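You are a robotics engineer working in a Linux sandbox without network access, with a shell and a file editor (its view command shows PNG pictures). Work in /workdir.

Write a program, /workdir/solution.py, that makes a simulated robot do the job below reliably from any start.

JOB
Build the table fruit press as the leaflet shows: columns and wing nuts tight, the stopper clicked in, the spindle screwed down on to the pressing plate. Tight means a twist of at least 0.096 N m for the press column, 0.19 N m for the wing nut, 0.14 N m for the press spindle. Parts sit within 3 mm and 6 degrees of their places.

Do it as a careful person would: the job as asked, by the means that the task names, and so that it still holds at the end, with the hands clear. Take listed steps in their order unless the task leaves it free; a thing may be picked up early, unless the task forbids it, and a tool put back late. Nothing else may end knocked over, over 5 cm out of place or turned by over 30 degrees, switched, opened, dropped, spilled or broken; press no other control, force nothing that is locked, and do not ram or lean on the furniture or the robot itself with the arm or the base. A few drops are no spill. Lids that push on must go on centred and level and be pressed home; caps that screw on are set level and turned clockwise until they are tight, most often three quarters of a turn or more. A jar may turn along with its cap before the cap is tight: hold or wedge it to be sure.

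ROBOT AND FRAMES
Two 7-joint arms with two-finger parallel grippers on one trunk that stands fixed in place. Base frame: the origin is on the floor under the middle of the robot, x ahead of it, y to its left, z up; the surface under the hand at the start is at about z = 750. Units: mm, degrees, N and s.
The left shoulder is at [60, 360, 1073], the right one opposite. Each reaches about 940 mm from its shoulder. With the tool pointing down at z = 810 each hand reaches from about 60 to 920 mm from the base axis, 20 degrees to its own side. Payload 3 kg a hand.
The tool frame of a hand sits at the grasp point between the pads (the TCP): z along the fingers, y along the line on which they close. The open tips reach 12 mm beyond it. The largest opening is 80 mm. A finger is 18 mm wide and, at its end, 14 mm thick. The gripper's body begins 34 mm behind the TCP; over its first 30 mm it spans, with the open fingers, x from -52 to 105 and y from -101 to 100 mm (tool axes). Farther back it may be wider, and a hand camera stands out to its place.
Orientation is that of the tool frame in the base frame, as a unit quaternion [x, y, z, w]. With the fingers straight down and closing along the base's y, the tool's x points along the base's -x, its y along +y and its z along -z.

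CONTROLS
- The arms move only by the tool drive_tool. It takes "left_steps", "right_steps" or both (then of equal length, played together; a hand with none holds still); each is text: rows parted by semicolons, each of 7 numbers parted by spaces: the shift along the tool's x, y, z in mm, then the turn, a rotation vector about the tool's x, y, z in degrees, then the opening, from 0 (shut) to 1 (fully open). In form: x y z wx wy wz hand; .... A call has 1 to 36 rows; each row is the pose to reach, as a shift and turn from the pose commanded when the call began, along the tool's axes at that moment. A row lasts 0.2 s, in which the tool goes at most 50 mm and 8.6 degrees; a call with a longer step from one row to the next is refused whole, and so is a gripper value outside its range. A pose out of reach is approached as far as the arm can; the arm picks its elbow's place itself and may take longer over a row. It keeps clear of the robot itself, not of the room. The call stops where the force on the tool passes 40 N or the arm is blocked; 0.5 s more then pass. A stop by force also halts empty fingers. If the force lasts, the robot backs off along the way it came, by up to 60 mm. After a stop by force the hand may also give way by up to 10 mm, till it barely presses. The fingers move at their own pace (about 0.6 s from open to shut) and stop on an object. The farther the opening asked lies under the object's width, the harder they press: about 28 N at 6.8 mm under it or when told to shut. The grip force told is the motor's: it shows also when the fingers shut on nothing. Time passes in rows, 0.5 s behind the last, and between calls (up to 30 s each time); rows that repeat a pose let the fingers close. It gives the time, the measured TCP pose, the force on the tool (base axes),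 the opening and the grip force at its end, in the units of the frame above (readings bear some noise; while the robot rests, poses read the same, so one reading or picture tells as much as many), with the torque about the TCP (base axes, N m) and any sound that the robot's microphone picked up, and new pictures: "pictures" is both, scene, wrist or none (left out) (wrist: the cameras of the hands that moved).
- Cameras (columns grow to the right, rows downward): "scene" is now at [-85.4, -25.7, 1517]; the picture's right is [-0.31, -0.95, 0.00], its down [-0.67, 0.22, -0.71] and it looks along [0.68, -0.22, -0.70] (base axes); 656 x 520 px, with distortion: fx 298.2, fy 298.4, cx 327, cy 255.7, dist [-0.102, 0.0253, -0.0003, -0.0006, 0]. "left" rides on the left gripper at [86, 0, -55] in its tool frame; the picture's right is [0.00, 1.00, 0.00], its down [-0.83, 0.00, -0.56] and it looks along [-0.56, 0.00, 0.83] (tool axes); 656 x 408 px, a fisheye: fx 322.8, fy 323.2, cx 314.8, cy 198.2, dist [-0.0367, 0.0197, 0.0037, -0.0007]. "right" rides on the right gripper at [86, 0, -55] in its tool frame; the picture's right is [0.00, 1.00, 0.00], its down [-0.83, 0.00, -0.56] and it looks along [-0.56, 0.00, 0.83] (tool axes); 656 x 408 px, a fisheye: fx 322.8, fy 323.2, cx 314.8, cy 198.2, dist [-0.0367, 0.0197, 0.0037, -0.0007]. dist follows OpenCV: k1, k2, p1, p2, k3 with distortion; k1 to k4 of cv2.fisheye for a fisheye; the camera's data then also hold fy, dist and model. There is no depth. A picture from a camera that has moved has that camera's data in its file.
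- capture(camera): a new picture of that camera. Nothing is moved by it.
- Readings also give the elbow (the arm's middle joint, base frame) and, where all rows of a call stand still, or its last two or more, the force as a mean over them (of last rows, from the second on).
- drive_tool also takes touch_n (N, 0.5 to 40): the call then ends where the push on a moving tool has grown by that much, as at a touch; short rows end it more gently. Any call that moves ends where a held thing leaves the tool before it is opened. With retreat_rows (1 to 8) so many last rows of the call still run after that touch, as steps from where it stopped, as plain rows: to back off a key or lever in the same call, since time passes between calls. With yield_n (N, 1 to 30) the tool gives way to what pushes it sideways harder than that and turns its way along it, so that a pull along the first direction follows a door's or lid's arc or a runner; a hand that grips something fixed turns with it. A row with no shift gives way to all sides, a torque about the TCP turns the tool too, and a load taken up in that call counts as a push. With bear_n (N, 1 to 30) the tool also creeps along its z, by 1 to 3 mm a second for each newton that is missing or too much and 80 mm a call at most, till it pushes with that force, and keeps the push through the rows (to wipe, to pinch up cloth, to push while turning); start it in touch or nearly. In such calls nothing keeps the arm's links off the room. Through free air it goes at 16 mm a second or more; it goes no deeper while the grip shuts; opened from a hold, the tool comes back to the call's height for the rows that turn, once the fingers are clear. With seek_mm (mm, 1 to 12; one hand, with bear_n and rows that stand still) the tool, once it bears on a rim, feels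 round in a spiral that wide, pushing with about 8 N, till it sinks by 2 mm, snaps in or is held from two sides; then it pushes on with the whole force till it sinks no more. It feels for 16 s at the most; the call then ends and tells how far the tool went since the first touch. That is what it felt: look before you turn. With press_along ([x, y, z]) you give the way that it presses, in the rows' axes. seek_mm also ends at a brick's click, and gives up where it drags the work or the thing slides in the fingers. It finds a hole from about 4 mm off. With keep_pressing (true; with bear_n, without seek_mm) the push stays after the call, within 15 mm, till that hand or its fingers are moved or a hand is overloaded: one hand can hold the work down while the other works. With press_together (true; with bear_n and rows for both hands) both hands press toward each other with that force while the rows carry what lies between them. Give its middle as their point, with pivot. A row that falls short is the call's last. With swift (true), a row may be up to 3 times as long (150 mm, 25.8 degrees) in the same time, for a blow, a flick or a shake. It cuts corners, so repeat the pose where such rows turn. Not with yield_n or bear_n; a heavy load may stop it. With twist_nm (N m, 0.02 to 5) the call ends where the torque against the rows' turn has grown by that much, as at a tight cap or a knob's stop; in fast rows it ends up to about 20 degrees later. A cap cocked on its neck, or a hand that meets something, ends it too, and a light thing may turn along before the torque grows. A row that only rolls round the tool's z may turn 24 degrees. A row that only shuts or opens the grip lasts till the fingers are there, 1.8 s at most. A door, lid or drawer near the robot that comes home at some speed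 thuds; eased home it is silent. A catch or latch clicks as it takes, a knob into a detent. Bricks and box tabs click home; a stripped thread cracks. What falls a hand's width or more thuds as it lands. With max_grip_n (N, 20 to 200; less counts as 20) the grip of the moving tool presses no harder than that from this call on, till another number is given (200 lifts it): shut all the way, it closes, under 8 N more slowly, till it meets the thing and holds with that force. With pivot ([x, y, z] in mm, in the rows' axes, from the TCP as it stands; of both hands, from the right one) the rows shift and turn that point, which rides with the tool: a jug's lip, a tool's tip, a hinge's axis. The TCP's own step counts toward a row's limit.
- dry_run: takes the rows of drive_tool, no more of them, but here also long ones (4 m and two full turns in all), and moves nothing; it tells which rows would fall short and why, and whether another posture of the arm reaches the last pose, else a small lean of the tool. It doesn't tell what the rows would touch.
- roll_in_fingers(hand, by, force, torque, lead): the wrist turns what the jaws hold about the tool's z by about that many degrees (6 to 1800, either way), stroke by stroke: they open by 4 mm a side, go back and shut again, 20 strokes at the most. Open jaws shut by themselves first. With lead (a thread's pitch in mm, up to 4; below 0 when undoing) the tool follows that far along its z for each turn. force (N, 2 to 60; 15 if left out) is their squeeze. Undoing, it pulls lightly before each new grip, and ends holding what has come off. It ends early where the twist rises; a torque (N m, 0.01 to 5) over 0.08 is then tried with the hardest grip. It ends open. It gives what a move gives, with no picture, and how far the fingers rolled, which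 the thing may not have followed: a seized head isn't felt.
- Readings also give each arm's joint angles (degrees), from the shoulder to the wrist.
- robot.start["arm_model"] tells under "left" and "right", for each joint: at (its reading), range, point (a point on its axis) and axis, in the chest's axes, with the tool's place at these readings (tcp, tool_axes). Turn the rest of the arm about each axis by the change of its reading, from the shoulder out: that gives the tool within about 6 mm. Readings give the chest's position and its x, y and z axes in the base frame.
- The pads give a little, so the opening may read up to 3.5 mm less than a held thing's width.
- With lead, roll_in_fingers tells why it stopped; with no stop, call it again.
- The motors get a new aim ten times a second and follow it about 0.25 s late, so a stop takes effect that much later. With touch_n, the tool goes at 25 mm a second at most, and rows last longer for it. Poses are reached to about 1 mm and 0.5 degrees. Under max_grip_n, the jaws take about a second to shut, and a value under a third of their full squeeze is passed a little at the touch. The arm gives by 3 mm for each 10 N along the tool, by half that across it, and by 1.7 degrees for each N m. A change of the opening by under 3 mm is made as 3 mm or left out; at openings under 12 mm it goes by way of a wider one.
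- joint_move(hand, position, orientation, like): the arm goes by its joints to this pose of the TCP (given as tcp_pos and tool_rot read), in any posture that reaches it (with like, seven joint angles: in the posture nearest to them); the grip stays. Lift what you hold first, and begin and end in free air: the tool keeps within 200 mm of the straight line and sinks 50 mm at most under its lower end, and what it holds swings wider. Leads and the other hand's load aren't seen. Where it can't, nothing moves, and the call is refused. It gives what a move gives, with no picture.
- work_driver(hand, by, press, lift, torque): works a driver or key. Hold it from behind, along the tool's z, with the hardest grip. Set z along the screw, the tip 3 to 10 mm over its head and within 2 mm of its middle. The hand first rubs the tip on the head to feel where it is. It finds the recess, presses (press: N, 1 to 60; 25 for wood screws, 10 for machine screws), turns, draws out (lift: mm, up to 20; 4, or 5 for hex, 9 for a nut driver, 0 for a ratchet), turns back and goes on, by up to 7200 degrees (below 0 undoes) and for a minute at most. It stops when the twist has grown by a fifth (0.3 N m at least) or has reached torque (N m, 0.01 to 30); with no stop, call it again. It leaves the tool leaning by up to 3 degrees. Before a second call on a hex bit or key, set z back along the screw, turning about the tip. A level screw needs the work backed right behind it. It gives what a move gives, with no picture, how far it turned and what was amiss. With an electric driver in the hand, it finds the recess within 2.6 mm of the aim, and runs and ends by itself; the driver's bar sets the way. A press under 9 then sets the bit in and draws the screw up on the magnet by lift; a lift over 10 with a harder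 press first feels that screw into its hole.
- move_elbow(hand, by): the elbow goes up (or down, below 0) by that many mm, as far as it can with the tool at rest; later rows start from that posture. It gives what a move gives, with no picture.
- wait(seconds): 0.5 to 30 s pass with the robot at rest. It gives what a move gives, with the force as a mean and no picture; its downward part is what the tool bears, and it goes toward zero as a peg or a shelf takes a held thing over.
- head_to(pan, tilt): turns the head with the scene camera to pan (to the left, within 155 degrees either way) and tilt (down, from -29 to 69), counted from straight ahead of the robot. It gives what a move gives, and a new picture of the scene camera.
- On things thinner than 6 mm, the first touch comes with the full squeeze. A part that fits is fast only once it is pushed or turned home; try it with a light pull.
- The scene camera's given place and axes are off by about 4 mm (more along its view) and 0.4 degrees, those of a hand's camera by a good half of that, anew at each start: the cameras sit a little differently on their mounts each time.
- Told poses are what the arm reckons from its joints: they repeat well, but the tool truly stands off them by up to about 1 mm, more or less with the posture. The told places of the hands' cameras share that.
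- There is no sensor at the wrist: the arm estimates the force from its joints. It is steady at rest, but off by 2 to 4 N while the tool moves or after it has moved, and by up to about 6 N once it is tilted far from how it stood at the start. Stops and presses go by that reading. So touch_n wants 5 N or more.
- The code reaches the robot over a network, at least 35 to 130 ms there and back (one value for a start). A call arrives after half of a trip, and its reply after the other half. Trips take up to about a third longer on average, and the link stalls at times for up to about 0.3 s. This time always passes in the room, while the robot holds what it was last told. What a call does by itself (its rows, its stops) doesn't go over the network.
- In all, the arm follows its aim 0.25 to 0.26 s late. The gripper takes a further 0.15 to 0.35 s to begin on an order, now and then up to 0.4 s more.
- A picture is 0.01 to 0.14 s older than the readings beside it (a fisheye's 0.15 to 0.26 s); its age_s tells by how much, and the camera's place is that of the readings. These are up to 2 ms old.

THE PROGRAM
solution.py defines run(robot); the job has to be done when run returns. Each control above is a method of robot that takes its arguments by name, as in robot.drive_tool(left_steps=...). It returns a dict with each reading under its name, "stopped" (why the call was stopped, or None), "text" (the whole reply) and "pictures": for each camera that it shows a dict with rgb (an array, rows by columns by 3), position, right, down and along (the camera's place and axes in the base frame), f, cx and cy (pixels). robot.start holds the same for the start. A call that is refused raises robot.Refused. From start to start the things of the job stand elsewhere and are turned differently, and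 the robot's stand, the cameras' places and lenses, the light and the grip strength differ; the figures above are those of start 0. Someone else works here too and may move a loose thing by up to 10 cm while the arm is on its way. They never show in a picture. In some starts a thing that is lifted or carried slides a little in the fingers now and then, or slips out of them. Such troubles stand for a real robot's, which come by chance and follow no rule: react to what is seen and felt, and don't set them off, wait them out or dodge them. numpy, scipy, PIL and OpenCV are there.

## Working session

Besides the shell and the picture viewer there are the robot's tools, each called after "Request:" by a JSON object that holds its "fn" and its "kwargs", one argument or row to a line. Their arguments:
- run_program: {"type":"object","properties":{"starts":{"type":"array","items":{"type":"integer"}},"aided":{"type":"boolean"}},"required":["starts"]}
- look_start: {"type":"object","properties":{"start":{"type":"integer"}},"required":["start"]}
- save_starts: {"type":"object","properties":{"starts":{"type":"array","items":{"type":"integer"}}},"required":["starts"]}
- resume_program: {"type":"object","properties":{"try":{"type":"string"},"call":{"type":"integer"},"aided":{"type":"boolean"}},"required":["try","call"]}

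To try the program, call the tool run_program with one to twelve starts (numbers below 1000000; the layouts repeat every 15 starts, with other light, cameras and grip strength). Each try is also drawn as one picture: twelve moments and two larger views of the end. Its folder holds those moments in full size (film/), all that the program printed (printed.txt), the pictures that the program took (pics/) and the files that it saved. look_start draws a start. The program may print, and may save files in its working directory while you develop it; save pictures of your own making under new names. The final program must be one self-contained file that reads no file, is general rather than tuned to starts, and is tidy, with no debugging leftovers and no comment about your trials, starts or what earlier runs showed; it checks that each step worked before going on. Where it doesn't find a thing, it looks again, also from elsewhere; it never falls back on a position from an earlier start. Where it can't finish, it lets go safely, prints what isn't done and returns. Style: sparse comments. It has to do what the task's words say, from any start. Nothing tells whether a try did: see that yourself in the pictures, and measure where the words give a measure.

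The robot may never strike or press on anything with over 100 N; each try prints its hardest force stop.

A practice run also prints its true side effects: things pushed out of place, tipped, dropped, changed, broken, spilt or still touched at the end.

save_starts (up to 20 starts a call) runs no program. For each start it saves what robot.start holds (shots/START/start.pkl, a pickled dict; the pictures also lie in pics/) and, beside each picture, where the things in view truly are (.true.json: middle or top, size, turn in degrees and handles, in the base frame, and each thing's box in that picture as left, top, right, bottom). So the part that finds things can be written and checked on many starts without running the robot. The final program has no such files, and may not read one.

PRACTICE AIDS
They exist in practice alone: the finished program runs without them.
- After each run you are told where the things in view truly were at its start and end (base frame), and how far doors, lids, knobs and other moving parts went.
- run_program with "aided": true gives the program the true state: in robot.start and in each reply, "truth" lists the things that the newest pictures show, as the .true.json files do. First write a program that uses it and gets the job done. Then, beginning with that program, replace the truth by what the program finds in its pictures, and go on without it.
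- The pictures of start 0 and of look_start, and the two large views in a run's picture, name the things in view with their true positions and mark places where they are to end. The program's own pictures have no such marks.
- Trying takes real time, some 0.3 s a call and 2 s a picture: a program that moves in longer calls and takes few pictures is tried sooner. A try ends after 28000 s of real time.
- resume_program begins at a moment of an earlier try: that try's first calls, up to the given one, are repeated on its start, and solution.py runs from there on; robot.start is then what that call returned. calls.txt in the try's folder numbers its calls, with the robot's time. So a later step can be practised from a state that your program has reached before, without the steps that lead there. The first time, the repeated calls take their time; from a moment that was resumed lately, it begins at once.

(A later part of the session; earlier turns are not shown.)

```bash
cd /workdir; cat dev/expB.py | cut -c1-220
```

```text
import numpy as np, cv2, pickle, time
T0=time.time()
from scipy.spatial.transform import Rotation as Rot
np.set_printoptions(suppress=True,precision=2,linewidth=200)
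def rot(axis, deg):
    a = np.array(axis, float)
    return Rot.from_rotvec(a / np.linalg.norm(a) * np.radians(deg)).as_matrix()
DOWN = np.diag([-1.0, 1.0, -1.0])
def down(yaw=0, pitch=0):
    return rot([0,0,1], yaw) @ rot([0,1,0], -pitch) @ DOWN
class Arm:
    def __init__(s, robot, side):
        s.robot, s.side = robot, side
        s.take(robot.start); s.sync(); s.g = min(s.gap/80,1) if robot.start[side+'_gripper_force']<5 else 0
    def take(s, r):
        s.r = r
        s.p = np.array(r[s.side+'_tcp_pos']); s.R = Rot.from_quat(r[s.side+'_tool_rot']).as_matrix()
        s.gap = r[s.side+'_finger_gap']; s.F = np.array(r[s.side+'_ft_force']); s.T=np.array(r[s.side+'_ft_torque'])
        s.q = r[s.side+'_joint angles']; return r
    def show(s,tag=''):
        std=('time','left_','right_','chest','head pan','left joints','right joints')
        ex=[l for l in s.r['text'].split('\n') if not l.startswith(std)]
        w=Rot.from_matrix(s.R@DOWN.T).as_rotvec(degrees=True)
        print(tag,'real',round(time.time()-T0),'t',s.r['time'],s.p,w,'gap',s.gap,s.r[s.side+'_gripper_force'],'F',s.F,'T',s.T,'q7',s.q[6],ex)
    def rows(s, rows, **kw):
        s.g=rows[-1][6]
        return s.take(s.robot.drive_tool(**{s.side+'_steps': ';'.join(' '.join('%.3f'%v for v in x) for x in rows)}, **kw))
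    def sync(s): s.cp,s.cR=s.p.copy(),s.R.copy()
    def go(s, p=None, R=None, g=None, step=40, turn=8, hold=0, fine=False, **kw):
        if not hasattr(s,'cp'): s.sync()
        p = s.cp if p is None else np.array(p, float); R = s.cR if R is None else R
        g = s.g if g is None else g
        while True:
            d = s.cR.T @ (p - s.cp); w = Rot.from_matrix(s.cR.T @ R).as_rotvec(degrees=True)
            n = max(1, int(np.ceil(np.linalg.norm(d)/step)), int(np.ceil(np.linalg.norm(w)/turn)))
            m = min(n, 35-hold)
            rows = [[*(d*k/n), *(w*k/n), g] for k in range(1, m+1)]
            if m == n: rows += [rows[-1]]*(hold+fine)
            r = s.rows(rows, **kw)
            s.cp=s.cp+s.cR@d*m/n; s.cR=s.cR@Rot.from_rotvec(w*m/n,degrees=True).as_matrix()
            if r['stopped'] or np.linalg.norm(s.cp-s.p)>4: s.show('STOP'); s.sync(); return r
            if m == n: break
        for k in range(3 if fine else 0):
            e=p-s.p
            if np.linalg.norm(e[:2])<.35: break
            r=s.go(s.cp+e*.7,hold=1,**kw)
        return r
    def bear(s,n,rows=5,**kw):
        r=s.rows([[0,0,0,0,0,0,s.g]]*rows,bear_n=n,press_along=list(s.R.T@[0,0,-1.]),**kw); s.sync(); return r
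    def by(s,d,**kw): return s.go(s.cp+d,**kw)
    def grip(s,mm,**kw): return s.rows([[0,0,0,0,0,0,mm/80]]*2,**kw)
    def call(s,name,**kw):
        r=s.take(getattr(s.robot,name)(hand=s.side,**kw)); s.sync(); s.g=s.gap/80; return r
def look(A, target, dist, pitch=0, yaw=0):
    Rm = down(yaw, pitch); al = Rm @ np.array([-0.563,0,0.8265])
    return A.go(np.array(target)-al*dist-Rm@[86,0,-55.], Rm, hold=3, pictures='wrist')
def truth(r,*names):
    for t in r.get('truth',[]):
        if any(n in t['name'] for n in names): print('   ',{k:v for k,v in t.items() if k!='box'})
U=lambda a:np.array([np.cos(np.radians(a)),np.sin(np.radians(a)),0])
Z=np.array([0,0,1.])
def path(A,pts,**kw):
    rows=[]; p0,R0=A.cp,A.cR; p,R,g=p0,R0,A.g
    for q in pts:
        p1=np.array(q.get('p',p),float); R1=q.get('R',R); g=q.get('g',g)
        w=Rot.from_matrix(R.T@R1).as_rotvec(degrees=True)
        n=max(q.get('n',1),int(np.ceil(np.linalg.norm(p1-p)/48)),int(np.ceil(np.linalg.norm(w)/(20 if kw.get('swift') else 8.4))))
        for k in range(1,n+1):
            rows.append([*(R0.T@(p+(p1-p)*k/n-p0)),*Rot.from_matrix(R0.T@R@Rot.from_rotvec(w*k/n,degrees=True).as_matrix()).as_rotvec(degrees=True),g])
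        p,R=p1,R1
    r=A.rows(rows,**kw); A.cp,A.cR=p,R
    if r['stopped'] or np.linalg.norm(A.cp-A.p)>4: A.show('STOP'); A.sync()
    return r
def twist(A,deg,dz=0,rate=23.5,pre=0,**kw):
    n=int(np.ceil(abs(deg)/rate)); g=kw.pop('g',A.g)
    r=A.rows([[0,0,0,0,0,0,g]]*pre+[[0,0,dz*k/n,0,0,deg*k/n,g] for k in range(1,n+1)],**kw)
    A.cp=A.cp+A.cR[:,2]*dz; A.cR=A.cR@rot([0,0,1],deg)
    if r['stopped']: A.cR=down(yaw_of(A.R))
    return r
def yaw_of(R): return np.degrees(np.arctan2(-R[1,0],-R[0,0]))
C=np.array([630,-210,0.])
def expA(robot,L,R):
    slots=[(x,y) for y in (-22,24,70,116,162) for x in (552,608)]
    for k,(sx,sy) in enumerate(slots):
        th=[0,36,-36,72,-72,108,-108,144,-144,180][k]
        yaw=th-90 if th>=0 else th+90
        path(R,[dict(p=[*R.cp[:2],max(905,R.cp[2])]),dict(p=[sx,sy,880],R=down(-90 if yaw<0 else 90),g=.3),dict(p=[sx,sy,848]),dict(n=1)],swift=True)
        R.grip(0); R.show('grip'); e=R.p-[sx,sy,848]
        t=C+50*U(th)+893*Z
        path(R,[dict(p=[sx,sy,893],n=2),dict(p=t+5*Z,R=down(yaw)),dict(p=t-4*Z),dict(n=1)],swift=True,pictures='wrist' if k in(0,3,9) else 'none'); R.show('over')
        R.go(t-28*Z,step=4,touch_n=6)
        R.grip(20)
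    R.go([*R.cp[:2],930],pictures='wrist'); truth(R.r,'slat')
    lug=np.array([763,124,0])+69*U(-133+90)
    print(lug)
    lug=np.array([763,124,0])+70*U(-43)
    R.go([450,-400,1000],down(0))
    L.go(lug+830*Z,down(137-360+0),g=.35) if 0 else None
    lug=np.array([763,124,0])+70*U(137)
    L.go([600,250,950]); L.go(lug+900*Z,down(-43),g=.35); L.go(lug+778*Z,step=20,fine=True); L.grip(0); L.show('lug')
    L.by(120*Z,step=20,hold=2,pictures='wrist'); truth(L.r,'hoop')
    t=C+[-70,0,0]
    L.go(t+910*Z,down(0),pictures='wrist'); L.go(t+893*Z,fine=True,pictures='wrist'); truth(L.r,'hoop'); L.show('over')
    L.go(t+860*Z,step=3,touch_n=6,pictures='wrist'); truth(L.r,'hoop')
    L.bear(10,rows=3); L.show('bear')
    L.grip(28); L.by(60*Z,pictures='wrist'); truth(L.r,'hoop'); L.go([450,400,1050])
    plate(R)
def plate(R):
    R.go([700,-420,980],down(0)); R.go([792,-420,900],down(0),g=.6); R.go([792,-420,848],step=20,fine=True); R.grip(0); R.show('plate')
    R.by(130*Z); R.go(C+980*Z,down(45),fine=True,pictures='wrist'); truth(R.r,'plate')
    R.go(C+900*Z,step=15); R.go(C+865*Z,step=4,touch_n=6,pictures='wrist'); truth(R.r,'plate'); R.grip(44); R.by(90*Z,pictures='wrist'); truth(R.r,'plate','hoop')
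def expB(robot,L,R):
    L.go([450,450,1100])
    for col,st in (([615,-400],[630,-315]),([680,-400],[630,-105])):
        R.go([*R.cp[:2],960]); R.go([*col,940],down(90),g=.45,swift=True,turn=20); R.go([*col,859],hold=1)
        R.grip(0)
        path(R,[dict(p=[*col,925],n=3),dict(p=[*st,925],R=down(200)),dict(p=[*st,912]),dict(n=1)],swift=True); R.show('over')
        R.go([*st,890],step=4,touch_n=6); R.cp[:2]=st; R.cR=down(200)
        for k in range(6):
            r=twist(R,290,twist_nm=0.15,pre=3*(k>0),g=0); R.show('tw')
            if r['stopped']: break
            twist(R,-290,pre=2,g=.33)
        if col[0]==615:
            R.call('roll_in_fingers',by=90,force=20,torque=0.2,lead=1.25); R.show('roll')
        else:
            twist(R,-60,pre=2,g=.33)
            for k in range(4): twist(R,10,rate=5,pre=3*(k==0),g=0); R.show('slow')
            R.grip(26)
            if HARD:
                for tq in (.3,.5): R.call('roll_in_fingers',by=60,force=20,torque=tq,lead=1.25); R.show('hard')
    R.go([*R.cp[:2],970],pictures='wrist'); truth(R.r,'column')
    plate(R)
    R.go([780,-210,950],down(90),g=.6); R.go([780,-245,830],pictures='wrist');R.go([780,-210,830]); R.go([780,-210,789],step=20,fine=True); R.grip(0); R.show('bar')
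    R.by(170*Z); R.go(C+955*Z,fine=True,pictures='wrist'); truth(R.r,'bar'); R.go(C+905*Z,step=4,touch_n=6,pictures='wrist'); truth(R.r,'bar')
    R.grip(48); R.by(60*Z)
    # nut
    n=np.array([706,-578,0.])
    R.go(n+960*Z,down(90),g=.4); R.go(n+810*Z,pictures='wrist'); R.go(n+777*Z,step=15,fine=True); R.grip(0,pictures='wrist'); R.show('nut')
    R.by(180*Z); t=C+[0,-105,0]; R.go(t+960*Z); R.go(t+944*Z,down(135),fine=True,pictures='wrist'); R.go(t+925*Z,step=3,touch_n=6,pictures='wrist'); R.cp[:2]=t[:2]; R.cR=down(135)
    for k in range(14):
        r=twist(R,180,twist_nm=0.15,pre=3*(k>0),g=0); R.show('tw')
        if r['stopped']: break
        twist(R,-180,pre=3,g=.58); R.by(-.6*Z) if k%2 else None
    for k in range(4): twist(R,4,rate=2,g=0); R.show('slow')
    if HARD:
        for k in range(6): twist(R,3,rate=1.5,g=0); R.show('hard')
    R.grip(46); R.by(50*Z,pictures='wrist')
    # spindle
    s=U(-42); hub=np.array([491.8,-548.4,0]); p=hub+s*24+777.5*Z; Rm=down(138,-47)
    R.go([*p[:2],980],down(138)); R.go(p-Rm[:,2]*60,Rm,g=.3,pictures='wrist'); R.go(p,step=15,fine=True); R.grip(0,pictures='wrist'); R.show('spindle')
    R.by(120*Z,step=20,pictures='wrist'); R.go(None,down(70,0),swift=True,turn=15); R.go(None,down(0,45),swift=True,turn=15)
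    h=np.array([615,-515.7,0])+[-8,0,0]
    R.go(h+850*Z); R.go(h+840*Z,fine=True,pictures='wrist'); R.go(h+805*Z,step=3,touch_n=6,pictures='wrist')
    if R.p[2]>828: R.bear(10,seek_mm=4); R.show('seek')
    R.grip(30); R.go(R.cp-R.cR[:,2]*60,pictures='wrist'); h=np.array([615,-515.7,0])
    R.go(h+900*Z,down(90),g=.4,pictures='wrist'); R.go(h+838*Z,step=15,fine=True,pictures='wrist'); R.grip(0); R.show('regrip')
    R.by(170*Z); R.go(C+1008*Z,down(140)); R.go(C+998*Z,fine=True,pictures='wrist'); R.go(C+970*Z,step=3,touch_n=6,pictures='wrist'); R.cp[:2]=C[:2]; R.cR=down(140)
    for k in range(20):
        r=twist(R,180,dz=2,twist_nm=0.15,pre=3*(k>0),g=0,swift=True); R.show('tw')
        if r['stopped']: break
        path(R,[dict(g=.4,n=2),dict(p=R.cp+18*Z),dict(R=R.cR@rot([0,0,1],-90)),dict(R=R.cR@rot([0,0,1],-180)),dict(p=R.cp)],swift=True,pictures='wrist' if k%3==0 else 'none')
    for k in range(4): twist(R,4,rate=2,g=0); R.show('slow')
    if HARD:
        for k in range(8): twist(R,4,rate=2,g=0); R.show('hard')
    R.grip(32); R.by(50*Z,pictures='wrist')

def lk(A,t,d,pitch,yaw):
    Rm = down(yaw, pitch); al = Rm @ np.array([-0.563,0,0.8265])
    p=np.array(t)-al*d-Rm@[86,0,-55.]
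    A.go(p,Rm,hold=2,swift=True,turn=16,step=50,pictures='wrist'); A.sync() if np.linalg.norm(A.p-A.cp)>2 else 0
def survey(robot,L,R):
    T=robot.start['truth']; C=np.array([t for t in T if t['name']=='cross bar'][0]['centre'])-[150,0,0]; C[2]=802
    H=np.array([t for t in T if 'hoop' in t['name']][0]['centre'])
    R.go([450,-450,1100],g=1)
    lk(L,H,280,-5,0); lk(L,H,200,0,-45); K=C+[-50,280,49]
    lk(L,K,190,-10,-80); lk(L,K,190,-15,0); lk(L,K,190,-5,60); lk(L,C+[0,100,0],260,0,-45)
    L.go([420,450,1100],down(0),swift=True,turn=16)
    for off,d,pi,ya in [((0,0,0),230,0,0),((0,30,0),210,-10,75),((0,-60,0),240,-10,-75),((-20,-110,0),260,-22,0),((-60,-280,-40),330,-25,0),((90,-290,-40),300,-10,0),((20,-230,-40),300,-15,-80),((20,-330,-40),300,-15,80)
        lk(R,C+off,d,pi,ya)
    R.show('end')
def run(robot):
    global HARD
    L, R = Arm(robot,'left'), Arm(robot,'right')
    c=[t for t in robot.start['truth'] if 'stopper' in t['name']][0]['centre']
    HARD=robot.start['pictures']['scene']['f']!=298.2
    if abs(c[0]-513)+abs(c[1]+365)<4: expB(robot,L,R)
    else: survey(robot,L,R)
```

```bash
cd /workdir; cut -c1-260 runs/010_start15/printed.txt | sed 's/real [0-9]* //' | head -120
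```

```text
over t 11.3 [ 629.7 -314.4  911.6] [  -0.     -0.16 -159.96] gap 15.4 40.1 F [ 0.8  0.3 -1.1] T [ 0.04  0.24 -0.08] q7 -189.4 []
STOP t 13.1 [ 629.8 -314.5  898.8] [  -0.     -0.16 -160.08] gap 15.4 40.3 F [ 0.3 -0.1 -1.1] T [-0.05  0.29 -0.14] q7 -188.8 ["stopped in row 5 (right hand): the force on the tool changed by as much as was asked; the commanded pose now lies on the row
tw t 14.2 [ 629.8 -314.5  898.7] [  0.     0.18 174.84] gap 15.4 40.2 F [1.  0.5 0.4] T [ 0.06  0.32 -0.09] q7 -164.7 ['stopped in row 3 (right hand): the torque grew by the amount asked; the commanded pose is now the measured one']
roll t 21.4 [ 629.9 -314.4  898.4] [ 0.    0.13 84.57] gap 25.8 0.1 F [ 0.8  0.7 -1.2] T [-0.12  0.27 -0.11] q7 -77.6 ['fingers rolled: 90.0', 'strokes: 2']
over t 29.7 [ 629.7 -105.2  911.5] [  -0.     -0.33 -160.08] gap 15.4 39.6 F [ 1.5  0.4 -1. ] T [ 0.17  0.27 -0.17] q7 -164.3 []
STOP t 31.4 [ 630.1 -104.7  898.9] [   0.16   -0.16 -160.19] gap 15.4 40.1 F [0.9 0.3 0.4] T [ 0.22  0.31 -0.26] q7 -163.6 ["stopped in row 5 (right hand): the force on the tool changed by as much as was asked; the commanded pose now lies on the row's
tw t 32.5 [ 630.1 -104.8  898.8] [   0.18   -0.18 -178.28] gap 15.4 40.2 F [ 0.7  1.  -0.5] T [ 0.15  0.31 -0.03] q7 -146.7 ['stopped in row 3 (right hand): the torque grew by the amount asked; the commanded pose is now the measured one']
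slow t 36.7 [ 629.6 -104.9  899.1] [   0.43   -0.29 -128.66] gap 15.4 40.8 F [ 0.2 -1.2 -0.4] T [ 0.24  0.23 -0.1 ] q7 -192.0 []
slow t 37.7 [ 629.6 -104.9  899.1] [   0.44   -0.3  -138.52] gap 15.4 40.0 F [-0.1 -0.4 -0.3] T [ 0.04  0.18 -0.19] q7 -182.9 []
slow t 38.8 [ 629.6 -104.9  899. ] [   0.31   -0.31 -148.53] gap 15.4 39.6 F [ 0.4 -0.8  0.1] T [-0.04  0.27 -0.23] q7 -173.7 []
slow t 39.8 [ 629.5 -104.9  899.1] [   0.32   -0.32 -158.44] gap 15.4 40.0 F [ 1.3 -1.4 -0.5] T [0.26 0.32 0.02] q7 -164.5 []
hard t 48.1 [ 629.6 -104.9  898.9] [ -0.3    0.   141.21] gap 25.8 0.0 F [ 0.5 -0.1  1.2] T [0.05 0.3  0.14] q7 -107.6 ['fingers rolled: 60.0', 'strokes: 1']
hard t 54.9 [ 629.7 -104.8  898.7] [-0.12  0.12 81.24] gap 25.8 0.0 F [ 0.3 -0.4 -1. ] T [0.06 0.28 0.05] q7 -51.8 ['fingers rolled: 60.0', 'strokes: 1']
    {'name': 'press column', 'centre': [630.0, -315.0, 865.0], 'size': [16.0, 16.0, 127.0], 'yaw': -95.0, 'tilt': 0, 'foot_top_z': [802.0, 929.0]}
    {'name': 'press column', 'centre': [630.0, -105.0, 865.0], 'size': [16.0, 16.0, 127.0], 'yaw': -158.0, 'tilt': 0, 'foot_top_z': [801.0, 928.0]}
plate t 64.1 [ 792.  -420.1  848.2] [0.11 0.   0.23] gap 27.8 40.2 F [ 0.6 -0.8  0.7] T [-0.01  0.31 -0.04] q7 -6.7 []
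    {'name': 'pressing plate', 'centre': [630.0, -210.0, 943.0], 'size': [81.0, 81.0, 99.0], 'yaw': 37.0, 'tilt': 0, 'foot_top_z': [894.0, 993.0]}
STOP t 75.2 [ 630.9 -209.6  872.3] [ 0.   -0.35 45.18] gap 27.8 40.1 F [0.6 0.8 0.9] T [0.06 0.17 0.06] q7 -27.4 ["stopped in row 9 (right hand): the force on the tool changed by as much as was asked; the commanded pose now lies on the row's line, as 
    {'name': 'pressing plate', 'centre': [631.0, -210.0, 835.0], 'size': [81.0, 81.0, 99.0], 'yaw': 36.0, 'tilt': 0, 'foot_top_z': [786.0, 885.0]}
    {'name': 'basket hoop', 'centre': [763.0, 124.0, 771.0], 'size': [121.0, 156.0, 19.0], 'yaw': -133.0, 'tilt': 0, 'foot_top_z': [762.0, 781.0]}
    {'name': 'pressing plate', 'centre': [631.0, -211.0, 835.0], 'size': [81.0, 81.0, 99.0], 'yaw': 36.0, 'tilt': 0, 'foot_top_z': [786.0, 885.0]}
bar t 86.4 [ 779.2 -210.6  788.5] [ 0.13  0.38 90.  ] gap 29.9 40.1 F [-0.1 -0.8  0.7] T [0.06 0.2  0.09] q7 -72.3 []
    {'name': 'cross bar', 'centre': [630.0, -210.0, 949.0], 'size': [240.0, 30.0, 22.0], 'yaw': -90.0, 'tilt': 0, 'foot_top_z': [938.0, 960.0]}
STOP t 94.0 [ 630.  -210.4  915.9] [ 0.13  0.38 90.  ] gap 29.9 39.8 F [ 0.9  0.6 -2.4] T [-0.04  0.17 -0.05] q7 -70.2 ["stopped in row 12 (right hand): the force on the tool changed by as much as was asked; the commanded pose now lies on the row's li
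    {'name': 'cross bar', 'centre': [630.0, -210.0, 910.0], 'size': [240.0, 30.0, 22.0], 'yaw': -90.0, 'tilt': 0, 'foot_top_z': [899.0, 922.0]}
nut t 103.4 [ 706.2 -578.   776.6] [ 0.   -0.38 90.16] gap 15.9 40.0 F [ 1.4 -0.4  0.8] T [ 0.08  0.35 -0.15] q7 -106.2 []
STOP t 106.8 [ 647.7 -378.2  959.2] [-0.13 -0.25 90.  ] gap 0.0 30.7 F [ 1.6 -1.9  0. ] T [0.16 0.32 0.02] q7 -89.2 ['heard: thud', 'stopped in row 6 (right hand): the held thing left the tool; the commanded pose is now the measured one']
STOP t 113.4 [ 630.2 -314.6  940.8] [  0.    -0.15 134.97] gap 0.0 30.9 F [ 0.7 -1.   0.3] T [-0.01  0.37 -0.15] q7 -126.2 ["stopped in row 4 (right hand): the force on the tool changed by as much as was asked; the commanded pose now lies on the row's
tw t 114.5 [ 630.2 -314.8  940.8] [ -0.14  -0.14 112.17] gap 0.0 31.1 F [ 1.9 -0.1 -0.4] T [-0.15  0.46  0.  ] q7 -103.9 ['stopped in row 3 (right hand): the torque grew by the amount asked; the commanded pose is now the measured one']
slow t 115.5 [ 630.2 -314.6  940.8] [  0.    -0.13 107.98] gap 0.0 31.2 F [ 0.7  0.2 -0.9] T [-0.11  0.41 -0.01] q7 -99.9 []
slow t 116.6 [ 630.2 -314.8  940.8] [ -0.13  -0.13 103.97] gap 0.0 31.4 F [ 0.8  1.2 -0.7] T [-0.1   0.34  0.  ] q7 -96.1 []
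slow t 117.6 [ 630.2 -314.9  940.8] [-0.13 -0.13 99.9 ] gap 0.0 31.3 F [1.1 0.  1. ] T [-0.04  0.41 -0.02] q7 -92.0 []
slow t 118.7 [ 630.2 -314.7  940.8] [-0.13 -0.13 96.  ] gap 0.0 31.1 F [1.1 0.5 0.2] T [-0.14  0.31 -0.05] q7 -88.2 []
hard t 119.7 [ 630.1 -314.6  940.8] [-0.13 -0.13 92.75] gap 0.0 31.2 F [ 0.7  0.9 -0.3] T [-0.16  0.25 -0.15] q7 -85.0 []
hard t 120.8 [ 630.2 -314.8  940.8] [-0.13 -0.13 90.  ] gap 0.0 30.6 F [ 1.1 -0.3 -0.8] T [-0.01  0.31 -0.31] q7 -82.4 []
hard t 121.8 [ 630.2 -314.9  940.8] [-0.13 -0.13 86.6 ] gap 0.0 30.9 F [1.4 1.  0.2] T [-0.2   0.45 -0.19] q7 -79.1 []
hard t 122.8 [ 630.2 -314.9  940.8] [-0.13 -0.13 83.84] gap 0.0 31.3 F [ 0.9  0.2 -0.8] T [-0.1   0.27 -0.05] q7 -76.4 []
hard t 123.9 [ 630.1 -314.9  940.8] [-0.12 -0.12 80.76] gap 0.0 30.7 F [0.4 0.8 0.2] T [-0.07  0.19 -0.09] q7 -73.5 []
hard t 124.9 [ 630.1 -314.8  940.8] [-0.12 -0.12 77.98] gap 0.0 31.0 F [ 0.9  0.4 -0.1] T [-0.06  0.31 -0.22] q7 -70.7 []
spindle t 140.3 [ 509.6 -564.   778.2] [-55.83  21.25 127.97] gap 11.0 39.5 F [2.3 0.1 1.6] T [ 0.05  0.59 -0.43] q7 -13.8 []
STOP t 153.1 [ 606.3 -515.2  833.3] [ -0.24 -45.18  -0.47] gap 11.0 40.0 F [-0.1  0.5  0.5] T [ 0.17  0.32 -0.17] q7 -169.8 ["stopped in row 4 (right hand): the force on the tool changed by as much as was asked; the commanded pose now lies on the row'
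seek t 161.6 [ 603.8 -516.1  818.3] [  1.18 -45.28   0.82] gap 11.0 40.6 F [2.  0.9 1.4] T [ 0.1   0.41 -0.16] q7 -166.9 ['the right tool went since the first touch: [-2.6, -0.8, -15.1]', 'stopped in row 5 (right hand): it sank and bears again, or is 
regrip t 173.9 [ 615.6 -516.4  838.1] [ 0.    0.13 90.16] gap 19.4 39.8 F [1.  0.5 0.7] T [ 0.04  0.2  -0.11] q7 -102.5 []
STOP t 183.6 [ 630.  -210.3  976.5] [  0.15  -0.15 140.23] gap 19.4 40.1 F [ 1.3 -1.2  1.6] T [ 0.04  0.3  -0.01] q7 -121.0 ["stopped in row 9 (right hand): the force on the tool changed by as much as was asked; the commanded pose now lies on the row'
tw t 186.2 [ 630.1 -210.1  974.5] [ -0.35   0.   -39.88] gap 19.4 40.3 F [ 1.5  0.8 -1.6] T [-0.1   0.22 -0.13] q7 55.6 []
tw t 193.1 [ 630.5 -210.4  972.4] [ -0.12   0.12 -40.13] gap 19.4 39.7 F [ 0.1 -2.3  0.4] T [ 0.09  0.26 -0.15] q7 55.0 []
tw t 200.2 [ 630.1 -210.2  969.9] [  0.     0.12 -40.13] gap 19.4 39.9 F [ 1.3  0.  -0.5] T [ 0.09  0.28 -0.08] q7 54.6 []
tw t 206.0 [ 630.2 -209.9  970.4] [ -0.29   0.   130.2 ] gap 19.4 40.3 F [ 0.  -0.9  0.9] T [ 0.17  0.26 -0.07] q7 -112.1 ['stopped in row 5 (right hand): the torque grew by the amount asked; the commanded pose is now the measured one']
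slow t 207.1 [ 630.1 -209.9  970.4] [ -0.28   0.   125.59] gap 19.4 40.9 F [ 2.1 -0.2  0.2] T [0.17 0.58 0.04] q7 -107.6 []
slow t 208.1 [ 630.1 -209.9  970.3] [ -0.28   0.   121.43] gap 19.4 40.6 F [1.8 0.3 1.6] T [0.17 0.64 0.01] q7 -103.6 []
slow t 209.2 [ 630.2 -209.9  970.3] [ -0.28   0.   117.74] gap 19.4 40.0 F [ 1.4 -0.5  0.2] T [0.06 0.38 0.01] q7 -99.9 []
slow t 210.2 [ 630.2 -209.9  970.2] [ -0.27   0.   113.51] gap 19.4 39.3 F [ 1.9 -0.7  0.1] T [0.06 0.26 0.13] q7 -95.7 []
hard t 211.2 [ 630.2 -209.9  970.2] [ -0.27   0.   109.54] gap 19.4 39.8 F [ 1.7  1.  -0.5] T [ 0.1   0.35 -0.01] q7 -91.8 []
hard t 212.3 [ 630.2 -209.8  970.1] [ -0.27   0.   105.85] gap 19.4 40.4 F [1.6 0.3 0.7] T [ 0.01  0.34 -0.16] q7 -88.2 []
hard t 213.3 [ 630.3 -209.8  970.1] [ -0.26   0.13 101.93] gap 19.4 40.0 F [ 1.1 -0.3 -0.4] T [ 0.06  0.39 -0.24] q7 -84.3 []
hard t 214.4 [ 630.3 -209.8  970.1] [-0.26  0.13 97.7 ] gap 19.4 39.5 F [ 1.6 -0.4 -0.5] T [0.1  0.49 0.02] q7 -80.3 []
hard t 215.4 [ 630.3 -209.8  970. ] [-0.26  0.13 93.89] gap 19.4 40.2 F [ 0.8 -0.7  0.2] T [ 0.14  0.33 -0.03] q7 -76.5 []
hard t 216.4 [ 630.4 -209.8  970. ] [-0.25  0.13 89.84] gap 19.4 39.9 F [ 1.3 -0.4  0.1] T [0.09 0.19 0.09] q7 -72.5 []
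hard t 217.5 [ 630.1 -209.7  970. ] [-0.25  0.13 85.87] gap 19.4 39.5 F [ 2.7  0.  -0.5] T [ 0.05  0.46 -0.02] q7 -68.6 []
hard t 219.3 [ 630.1 -209.8  970. ] [-0.12  0.12 81.72] gap 19.4 40.5 F [ 1.2  0.4 -0.1] T [ 0.12  0.37 -0.05] q7 -64.6 []
```

```bash
cd /workdir; cut -c1-200 runs/010_start0/printed.txt | sed 's/real [0-9]* //' | tail -n +16 | head -60; ls runs/010_start0/pics runs/010_start0 | tr '\n' ' '; tail -5 runs/010_start0/printed.txt | cut -c1-600
```

```text
STOP t 62.8 [ 629. -209.  871.] [-0.12  0.35 44.67] gap 27.7 28.0 F [0.6 0.5 2.2] T [ 0.09 -0.03  0.17] q7 -28.9 ["stopped in row 9 (right hand): the force on the tool changed by as much as w
    {'name': 'pressing plate', 'centre': [629.0, -209.0, 835.0], 'size': [81.0, 81.0, 99.0], 'yaw': 36.0, 'tilt': 0, 'foot_top_z': [786.0, 885.0]}
    {'name': 'basket hoop', 'centre': [763.0, 124.0, 771.0], 'size': [121.0, 156.0, 19.0], 'yaw': -133.0, 'tilt': 0, 'foot_top_z': [762.0, 781.0]}
    {'name': 'pressing plate', 'centre': [629.0, -209.0, 835.0], 'size': [81.0, 81.0, 99.0], 'yaw': 36.0, 'tilt': 0, 'foot_top_z': [786.0, 885.0]}
bar t 77.3 [ 780.2 -209.9  789.1] [ 0.25 -0.25 90.  ] gap 29.9 29.0 F [-0.3  0.5  0. ] T [0.05 0.01 0.05] q7 -74.7 []
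    {'name': 'cross bar', 'centre': [630.0, -209.0, 949.0], 'size': [240.0, 30.0, 22.0], 'yaw': -90.0, 'tilt': 0, 'foot_top_z': [938.0, 960.0]}
STOP t 86.9 [ 630.3 -209.8  916.5] [ 0.13 -0.13 90.  ] gap 29.9 28.1 F [ 0.7  0.  -2.8] T [ 0.24 -0.07  0.21] q7 -72.0 ["stopped in row 13 (right hand): the force on the tool changed by as mu
    {'name': 'cross bar', 'centre': [630.0, -210.0, 911.0], 'size': [240.0, 30.0, 22.0], 'yaw': -90.0, 'tilt': 0, 'foot_top_z': [899.0, 922.0]}
nut t 97.4 [ 705.9 -577.9  777. ] [ 0.13 -0.13 90.  ] gap 16.0 28.0 F [ 0.8  0.2 -0.3] T [ 0.14  0.2  -0.03] q7 -107.8 []
STOP t 104.5 [ 630.4 -314.8  938.4] [  0.     0.15 134.97] gap 16.0 27.3 F [ 1.9 -0.4  0.7] T [0.31 0.14 0.11] q7 -126.8 ["stopped in row 4 (right hand): the force on the tool changed by as m
tw t 107.2 [ 629.6 -314.5  938. ] [  0.     0.11 -13.78] gap 16.0 28.5 F [0.6 0.7 0.5] T [ 0.18 -0.15  0.27] q7 18.0 ['stopped in row 8 (right hand): the torque grew by the amount asked; the 
slow t 108.2 [ 629.7 -314.5  938. ] [  0.     0.12 -17.95] gap 16.0 28.3 F [ 0.5 -0.3  0.3] T [0.27 0.   0.2 ] q7 22.0 []
slow t 109.3 [ 629.7 -314.4  937.9] [  0.     0.12 -22.15] gap 16.0 27.9 F [-0.5  0.2  0.8] T [ 0.09 -0.01  0.3 ] q7 26.1 []
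slow t 110.3 [ 629.7 -314.4  937.9] [  0.     0.12 -26.02] gap 16.0 28.3 F [0.6 1.2 1.3] T [0.08 0.17 0.3 ] q7 29.9 []
slow t 111.3 [ 629.7 -314.4  937.9] [  0.     0.12 -30.13] gap 16.0 28.5 F [1.4 0.4 0.5] T [0.15 0.3  0.11] q7 33.9 []
spindle t 126.4 [ 509.4 -564.8  777.3] [-55.42  21.57 128.22] gap 11.2 27.9 F [-1.  -1.3 -1.3] T [0.26 0.07 0.38] q7 -7.8 []
STOP t 138.6 [ 606.6 -515.4  833.2] [ -0.24 -44.92   0.  ] gap 11.2 27.9 F [-0.2 -3.2 -1.9] T [0.35 0.06 0.36] q7 -162.8 ["stopped in row 5 (right hand): the force on the tool changed by as m
seek t 141.7 [ 607.3 -514.9  812.7] [ -0.24 -45.03   0.12] gap 11.2 27.8 F [ 0.1 -2.8 -1.3] T [0.37 0.08 0.33] q7 -164.6 ['the right tool went since the first touch: [0.8, -0.1, -19.3]', 'sto
regrip t 150.7 [ 615.  -515.6  837.8] [ 0.   -0.13 89.84] gap 19.6 27.8 F [1.  0.6 1.2] T [0.07 0.31 0.18] q7 -105.7 []
STOP t 161.8 [ 629.7 -210.4  993.3] [ -0.15  -0.3  139.87] gap 19.4 27.9 F [0.5 0.3 1.7] T [0.17 0.18 0.2 ] q7 -122.6 ["stopped in row 4 (right hand): the force on the tool changed by as much
tw t 164.1 [ 630.7 -210.1  991.2] [ -0.23  -0.12 -40.24] gap 19.4 27.6 F [1.8 0.  1.2] T [ 0.13 -0.04  0.02] q7 55.1 []
tw t 169.9 [ 630.2 -210.2  991.3] [ -0.13   0.   111.09] gap 18.5 27.8 F [-0.1 -0.3  0.6] T [0.2  0.15 0.09] q7 -94.1 ['stopped in row 6 (right hand): the torque grew by the amount asked; the
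slow t 171.0 [ 630.  -210.1  991.2] [  0.     0.   106.26] gap 18.5 28.3 F [-0.7  0.4  0. ] T [ 0.18  0.   -0.01] q7 -89.5 []
slow t 172.0 [ 630.  -210.2  991.2] [  0.     0.   102.59] gap 18.5 28.0 F [ 0.1  0.7 -0.3] T [0.12 0.11 0.01] q7 -85.8 []
slow t 173.2 [ 630.  -210.2  991.1] [ 0.    0.   98.76] gap 18.5 27.9 F [ 1.6  0.7 -0.2] T [0.13 0.27 0.15] q7 -82.1 []
slow t 174.2 [ 629.9 -210.2  991.1] [ 0.    0.   94.78] gap 18.5 27.9 F [1.1 0.7 0. ] T [0.16 0.25 0.19] q7 -78.2 []
runs/010_start0: calls.txt film film.png pics printed.txt solution.py  runs/010_start0/pics: 000_left.json 000_left.png 000_right.json 000_right.png 000_scene.json 000_scene.png 029_right.json 029_right.png 038_right.json 038_right.png 039_right.json 039_right.png 040_right.json 040_right.png 042_right.json 042_right.png 044_right.json 044_right.png 047_right.json 047_right.png 049_right.json 049_right.png 059_right.json 059_right.png 061_right.json 061_right.png 062_right.json 062_right.png 063_right.json 063_right.png 064_right.json 064_right.png 070_right.json 070_right.png 073_right.json 073_right.png 077_right.json 077_right.png 079_right.json 079_right.png 087_right.json 087_right.png 090_right.json 090_right.png 095_right.json 095_right.png 096_right.json 096_right.png 101_right.json 101_right.png 102_right.json 102_right.png 103_right.json 103_right.png 107_right.json 107_right.png 108_right.json 108_right.png 109_right.json 109_right.png 114_right.json 114_right.png 116_right.json 116_right.png 117_right.json 117_right.png 118_right.json 118_right.png 119_right.json 119_right.png 121_right.json 121_right.png 129_right.json 129_right.png tw real 815 t 169.9 [ 630.2 -210.2  991.3] [ -0.13   0.   111.09] gap 18.5 27.8 F [-0.1 -0.3  0.6] T [0.2  0.15 0.09] q7 -94.1 ['stopped in row 6 (right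 hand): the torque grew by the amount asked; the commanded pose is now the measured one']
slow real 822 t 171.0 [ 630.  -210.1  991.2] [  0.     0.   106.26] gap 18.5 28.3 F [-0.7  0.4  0. ] T [ 0.18  0.   -0.01] q7 -89.5 []
slow real 829 t 172.0 [ 630.  -210.2  991.2] [  0.     0.   102.59] gap 18.5 28.0 F [ 0.1  0.7 -0.3] T [0.12 0.11 0.01] q7 -85.8 []
slow real 836 t 173.2 [ 630.  -210.2  991.1] [ 0.    0.   98.76] gap 18.5 27.9 F [ 1.6  0.7 -0.2] T [0.13 0.27 0.15] q7 -82.1 []
slow real 843 t 174.2 [ 629.9 -210.2  991.1] [ 0.    0.   94.78] gap 18.5 27.9 F [1.1 0.7 0. ] T [0.16 0.25 0.19] q7 -78.2 []
```

View /workdir/runs/010_start15/film.png

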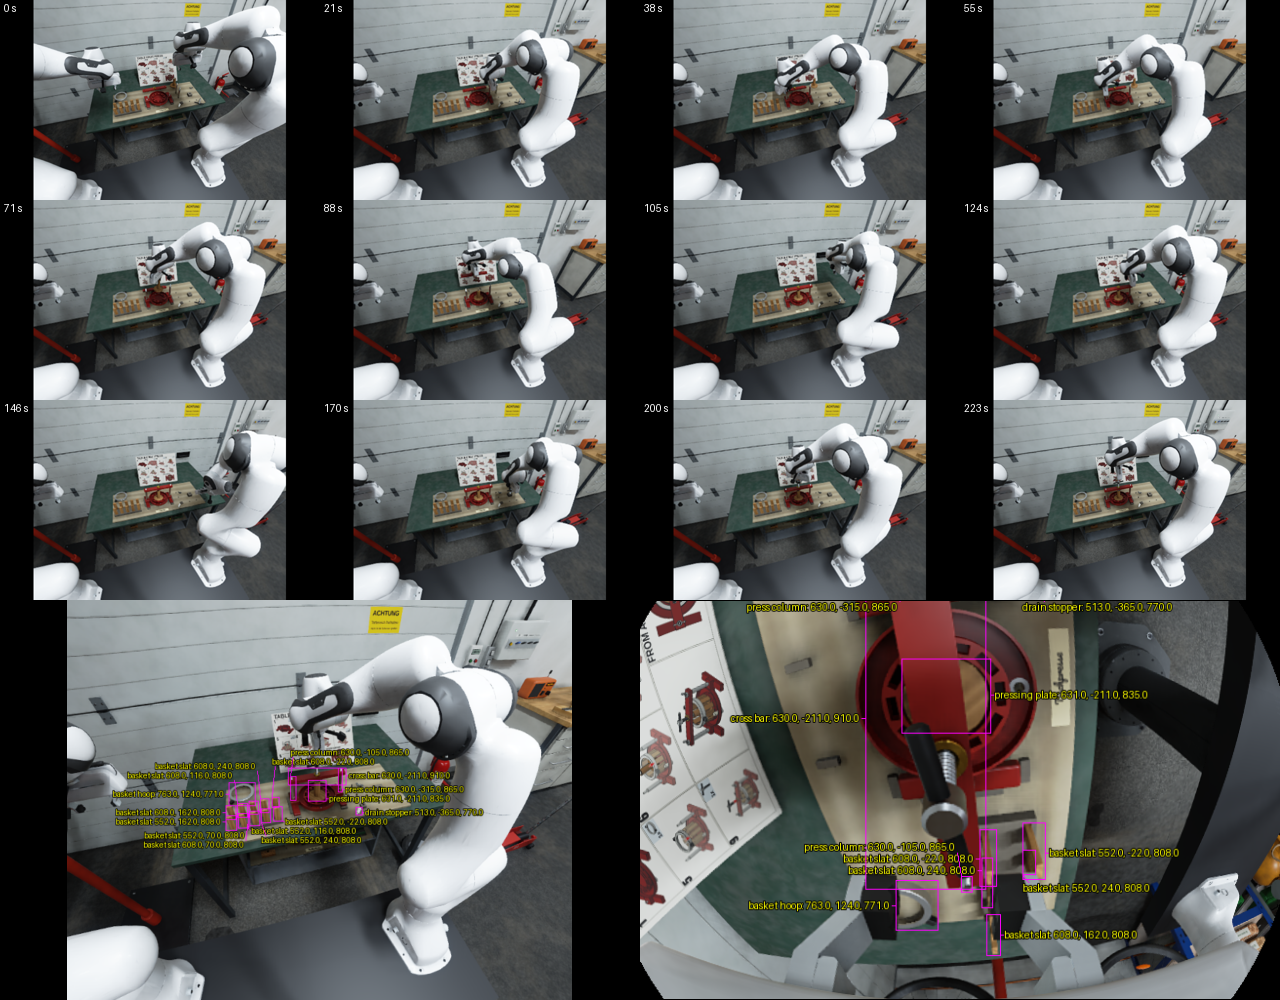

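```bash
cd /workdir; cat dev/camlib.py; cat dev/calib_try.py; head -c 1500 runs/010_start0/calls.txt
```

```text
import numpy as np, cv2, json
from PIL import Image
def load(path):
    d = json.load(open(path.replace('.png','.json')))
    d['rgb'] = np.array(Image.open(path).convert('RGB'))
    return d
class Cam:
    def __init__(s, d):
        if isinstance(d,str): d = load(d)
        s.d=d; s.rgb=d['rgb']; s.p=np.array(d['position'],float)
        M=np.array([d['right'],d['down'],d['along']],float).T
        u,_,vt=np.linalg.svd(M); s.R=u@vt
        s.K=np.array([[d['f'],0,d['cx']],[0,d['fy'],d['cy']],[0,0,1.]]); s.D=np.array(d['dist'],float); s.fish=d['model']=='fisheye'
    def proj(s,P):
        P=np.asarray(P,float); Q=(P-s.p)@s.R
        x,y,z=Q[...,0],Q[...,1],Q[...,2]
        if s.fish:
            r=np.hypot(x,y)+1e-12; t=np.arctan2(r,z); k=s.D; t2=t*t
            td=t*(1+t2*(k[0]+t2*(k[1]+t2*(k[2]+t2*k[3]))))
            a,b=x/r*td,y/r*td
        else:
            x,y=x/z,y/z; r2=x*x+y*y; k=s.D
            f=1+r2*(k[0]+r2*(k[1]+r2*k[4]))
            a=x*f+2*k[2]*x*y+k[3]*(r2+2*x*x); b=y*f+k[2]*(r2+2*y*y)+2*k[3]*x*y
        return np.stack([a*s.K[0,0]+s.K[0,2], b*s.K[1,1]+s.K[1,2]],-1)
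    def ray(s,uv):
        uv=np.asarray(uv,float); sh=uv.shape[:-1]; u=uv.reshape(-1,1,2)
        if s.fish:
            a=(u[:,0,0]-s.K[0,2])/s.K[0,0]; b=(u[:,0,1]-s.K[1,2])/s.K[1,1]; td=np.hypot(a,b)+1e-12; t=td.copy(); k=s.D
            for _ in range(8):
                t2=t*t; t=td/(1+t2*(k[0]+t2*(k[1]+t2*(k[2]+t2*k[3]))))
            v=np.stack([a/td*np.sin(t),b/td*np.sin(t),np.cos(t)],-1)
        else:
            n=cv2.undistortPoints(u,s.K,s.D)[:,0]; v=np.c_[n,np.ones(len(n))]; v/=np.linalg.norm(v,axis=1)[:,None]
        return (v@s.R.T).reshape(*sh,3)
    def hit(s,uv,z):
        v=s.ray(uv); return s.p+v*((z-s.p[2])/v[...,2])[...,None]
    def plane(s,o,ex,ey,w,h,res):
        X,Y=np.meshgrid((np.arange(int(w/res))-(int(w/res)-1)/2)*res,(np.arange(int(h/res))-(int(h/res)-1)/2)*res)
        P=np.array(o,float)+X[...,None]*np.array(ex,float)+Y[...,None]*np.array(ey,float)
        uv=s.proj(P).astype(np.float32)
        return cv2.remap(s.rgb,uv[...,0],uv[...,1],cv2.INTER_CUBIC)
    def top(s,o,w,h,res):
        return s.plane(o,[0,-1,0],[-1,0,0],w,h,res)
def tri(obs):
    A=np.zeros((3,3));b=np.zeros(3)
    for c,uv in obs:
        v=c.ray(uv); M=np.eye(3)-np.outer(v,v); A+=M;b+=M@c.p
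    P=np.linalg.solve(A,b)
    return P,[np.round(c.proj(P)-uv,1) for c,uv in obs]
def grid(im,o,res,step=10,lab=2):
    # top view: right=-y, down=-x
    im=im.copy(); h,w=im.shape[:2]
    for x in range(int((o[0]-h*res/2)//step+1)*step,int(o[0]+h*res/2),step):
        v=int(round((o[0]-x)/res+(h-1)/2)); cv2.line(im,(0,v),(8,v),(0,255,255),1)
        if x%(step*lab)==0: cv2.putText(im,str(x),(10,v+4),0,0.4,(0,255,255),1)
    for y in range(int((o[1]-w*res/2)//step+1)*step,int(o[1]+w*res/2),step):
        u=int(round((o[1]-y)/res+(w-1)/2)); cv2.line(im,(u,0),(u,8),(0,255,255),1)
        if y%(step*lab)==0: cv2.putText(im,str(y),(u-14,20),0,0.4,(0,255,255),1)
    return im
def sheet(ims,cols,path):
    h=max(i.shape[0] for i in ims); w=max(i.shape[1] for i in ims); rows=(len(ims)+cols-1)//cols
    M=np.zeros((h*rows,w*cols,3),np.uint8)
    for k,i in enumerate(ims): M[k//cols*h:k//cols*h+i.shape[0],k%cols*w:k%cols*w+i.shape[1]]=i
    Image.fromarray(M).save(path)
from scipy.spatial.transform import Rotation as Rot
CAL0={'right':[0.56,-2.51,-0.72,-0.16,0.42,-0.12],'left':[-2.77,0.63,5.42,-0.62,-0.53,0.2]}
def cam0(f):
    c=Cam(f); x=np.array(CAL0['left' if 'left' in f else 'right'])
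    c.p=c.p+c.R@x[:3]; c.R=c.R@Rot.from_rotvec(x[3:],degrees=True).as_matrix(); return c
def ruled(c,o,ex,ey,w,h,res,step=5,gain=1.2):
    im=np.clip(c.plane(o,ex,ey,w,h,res)*gain,0,255).astype(np.uint8); H,W=im.shape[:2]
    for a in range(-int(w/2)//step*step,int(w/2)+1,step):
        for b in range(-int(h/2)//step*step,int(h/2)+1,step):
            u,v=int(round(a/res+(W-1)/2)),int(round(b/res+(H-1)/2))
            if a%(2*step)==0 and b%(2*step)==0: cv2.circle(im,(u,v),2 if a==0 and b==0 else 1,(0,255,255) if a and b else (255,0,255),-1)
        if a%(2*step)==0: cv2.putText(im,str(a),(u-8,12),0,.38,(0,255,255))
    for b in range(-int(h/2)//step*step,int(h/2)+1,step):
        if b%(2*step)==0: cv2.putText(im,str(b),(2,int(b/res+H/2)+4),0,.38,(0,255,255))
    return im
from camlib import *
from scipy.spatial.transform import Rotation as Rot
from scipy.optimize import least_squares
from scipy.ndimage import map_coordinates, gaussian_filter1d
import sys,glob
def rz(a): 
    a=np.radians(a); return np.array([[np.cos(a),-np.sin(a),0],[np.sin(a),np.cos(a),0],[0,0,1]])
def pockets(r,a,b):
    P=[];T=[]
    for k in range(10):
        R=rz(36*k)
        for s in (-7,-3.5,0,3.5,7):
            P+= [R@[r+a,s,0],R@[r-a,s,0]]; T+=[R@[0,1,0],R@[0,-1,0]]
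        for s in (-2,2):
            P+= [R@[r+s,b,0],R@[r+s,-b,0]]; T+=[R@[-1,0,0],R@[1,0,0]]
    return np.array(P),np.array(T,float)
def circ(r,z,n,sg=1):
    a=np.arange(n)*2*np.pi/n
    return np.c_[r*np.cos(a),r*np.sin(a),a*0+z], sg*np.c_[-np.sin(a),np.cos(a),a*0]
def fix(c,x):
    if not hasattr(c,'p0'): c.p0,c.R0=c.p.copy(),c.R.copy()
    c.p=c.p0+c.R0@x[:3]; c.R=c.R0@Rot.from_rotvec(x[3:6],degrees=True).as_matrix()
def search(c,P,T,rng):
    u=c.proj(P); t=c.proj(P+T*.1)-u; t/=np.linalg.norm(t,axis=1)[:,None]; n=np.c_[-t[:,1],t[:,0]]
    s=np.arange(-rng-1,rng+1.01,.25)
    ch=c.rgb[...,0].astype(np.float32)-c.rgb[...,1]*0.5
    pr=0
    for k in (-1,0,1):
        g=u[:,None]+n[:,None]*s[None,:,None]+k*t[:,None]
        pr=pr+map_coordinates(ch,[g[...,1],g[...,0]],order=1)/3
    d=gaussian_filter1d(pr,3,axis=1,order=1)*4
    i=np.argmax(d[:,4:-4],1)+4; r=np.arange(len(i)); a,b,cc=d[r,i-1],d[r,i],d[r,i+1]
    off=s[i]+.25*np.clip((a-cc)/(2*(a-2*b+cc)-1e-9),-1,1)
    ok=(b>8)&(i>4)&(i<len(s)-5)
    return u+n*off[:,None],n,ok
def run(fs,x0,free):
    cs=[Cam(f) for f in fs]; x=x0.copy()
    def model(x):
        P,T=pockets(*x[10:13]); R=rz(x[9]); return P@R.T+x[6:9],T@R.T
    for rng in (8,6,4,3,2,2):
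        P,T=model(x); obs=[]
        for c in cs: fix(c,x); obs.append(search(c,P,T,rng))
        def res(y):
            z=x.copy(); z[free]=y; P,_=model(z); out=[]
            for c,(q,n,ok) in zip(cs,obs):
                fix(c,z); out.append(((c.proj(P)-q)*n).sum(1)[ok])
            return np.concatenate(out+[z[:3]/3*.3,z[3:6]/.3*.3])
        s=least_squares(res,x[free],loss='soft_l1',f_scale=.3); x[free]=s.x
    print(np.round(x,2),'rms',np.round(np.sqrt(np.median(s.fun**2))*1.48,3),[o[2].sum() for o in obs])
    for c,(q,n,ok) in zip(cs,obs):
        fix(c,x)
        def r1(y):
            z=x.copy(); z[6:10]+=y; return ((c.proj(model(z)[0])-q)*n).sum(1)[ok]
        s=least_squares(r1,np.zeros(4),loss='soft_l1',f_scale=.3); print('   ',np.round(s.x,2),np.round(np.sqrt(np.median(s.fun**2))*1.48,3))
    return x
if __name__=='__main__':
  np.set_printoptions(suppress=True,linewidth=200)
  x0=np.array([0,0,0,0,0,0,630,-210,804,0,49.7,4.8,11.8])
  fs=sorted(glob.glob('../runs/004_start0/pics/0[123]*right.png'))
  run(fs,x0,list(range(13)))
  run(fs+['../runs/003_start0/pics/%s_right.png'%n for n in ('011','012','017','021')],x0,list(range(13)))
  fs=sorted(glob.glob('../runs/004_start0/pics/0[34]*left.png'))
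  x=x0.copy(); x[:3]=[-3,-3,0]
  run(fs,x,list(range(13)))
1 2.2 s drive_tool
2 3.5 s drive_tool
3 5.1 s drive_tool
4 6.5 s drive_tool
5 8.0 s drive_tool
6 10.8 s drive_tool
7 12.1 s drive_tool
8 13.2 s drive_tool
9 20.4 s roll_in_fingers
10 21.5 s drive_tool
11 22.7 s drive_tool
12 24.2 s drive_tool
13 25.8 s drive_tool
14 28.9 s drive_tool
15 30.5 s drive_tool
16 33.8 s drive_tool
17 35.8 s drive_tool
18 37.9 s drive_tool
19 38.9 s drive_tool
20 40.0 s drive_tool
21 41.0 s drive_tool
22 42.4 s drive_tool
23 43.5 s drive_tool
24 45.9 s drive_tool
25 47.4 s drive_tool
26 48.8 s drive_tool
27 49.9 s drive_tool
28 51.3 s drive_tool
29 52.9 s drive_tool
30 55.2 s drive_tool
31 56.3 s drive_tool
32 57.3 s drive_tool
33 58.4 s drive_tool
34 60.2 s drive_tool
35 62.8 s drive_tool
36 64.3 s drive_tool
37 65.7 s drive_tool
38 67.5 s drive_tool
39 68.9 s drive_tool
40 70.5 s drive_tool
41 72.7 s drive_tool
42 73.8 s drive_tool
43 74.8 s drive_tool
44 75.9 s drive_tool
45 77.3 s drive_tool
46 78.9 s drive_tool
47 80.6 s drive_tool
48 81.6 s drive_tool
49 82.7 s drive_tool
50 83.7 s drive_tool
51 86.9 s drive_tool
52 88.3 s drive_tool
53 89.4 s drive_tool
54 92.0 s drive_tool
55 93.5 s drive_tool
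56 94.9 s drive_tool
57 96.0 s drive_tool
58 97.4 s drive_tool
59 99.0 s drive_tool
60 101.1 s drive_tool
61 103.1 s drive_tool
62 104.5 s drive_tool
63 107.2 s drive_tool
64 108.2 s drive_tool
65 109.3 s drive_tool
66 110.3 s drive_tool
67 111.3 s drive_tool
68 112.8 s drive_tool
69 113.8 s drive_tool
70 118.7 s drive_tool
71 121.2 s drive_tool
72 123
```

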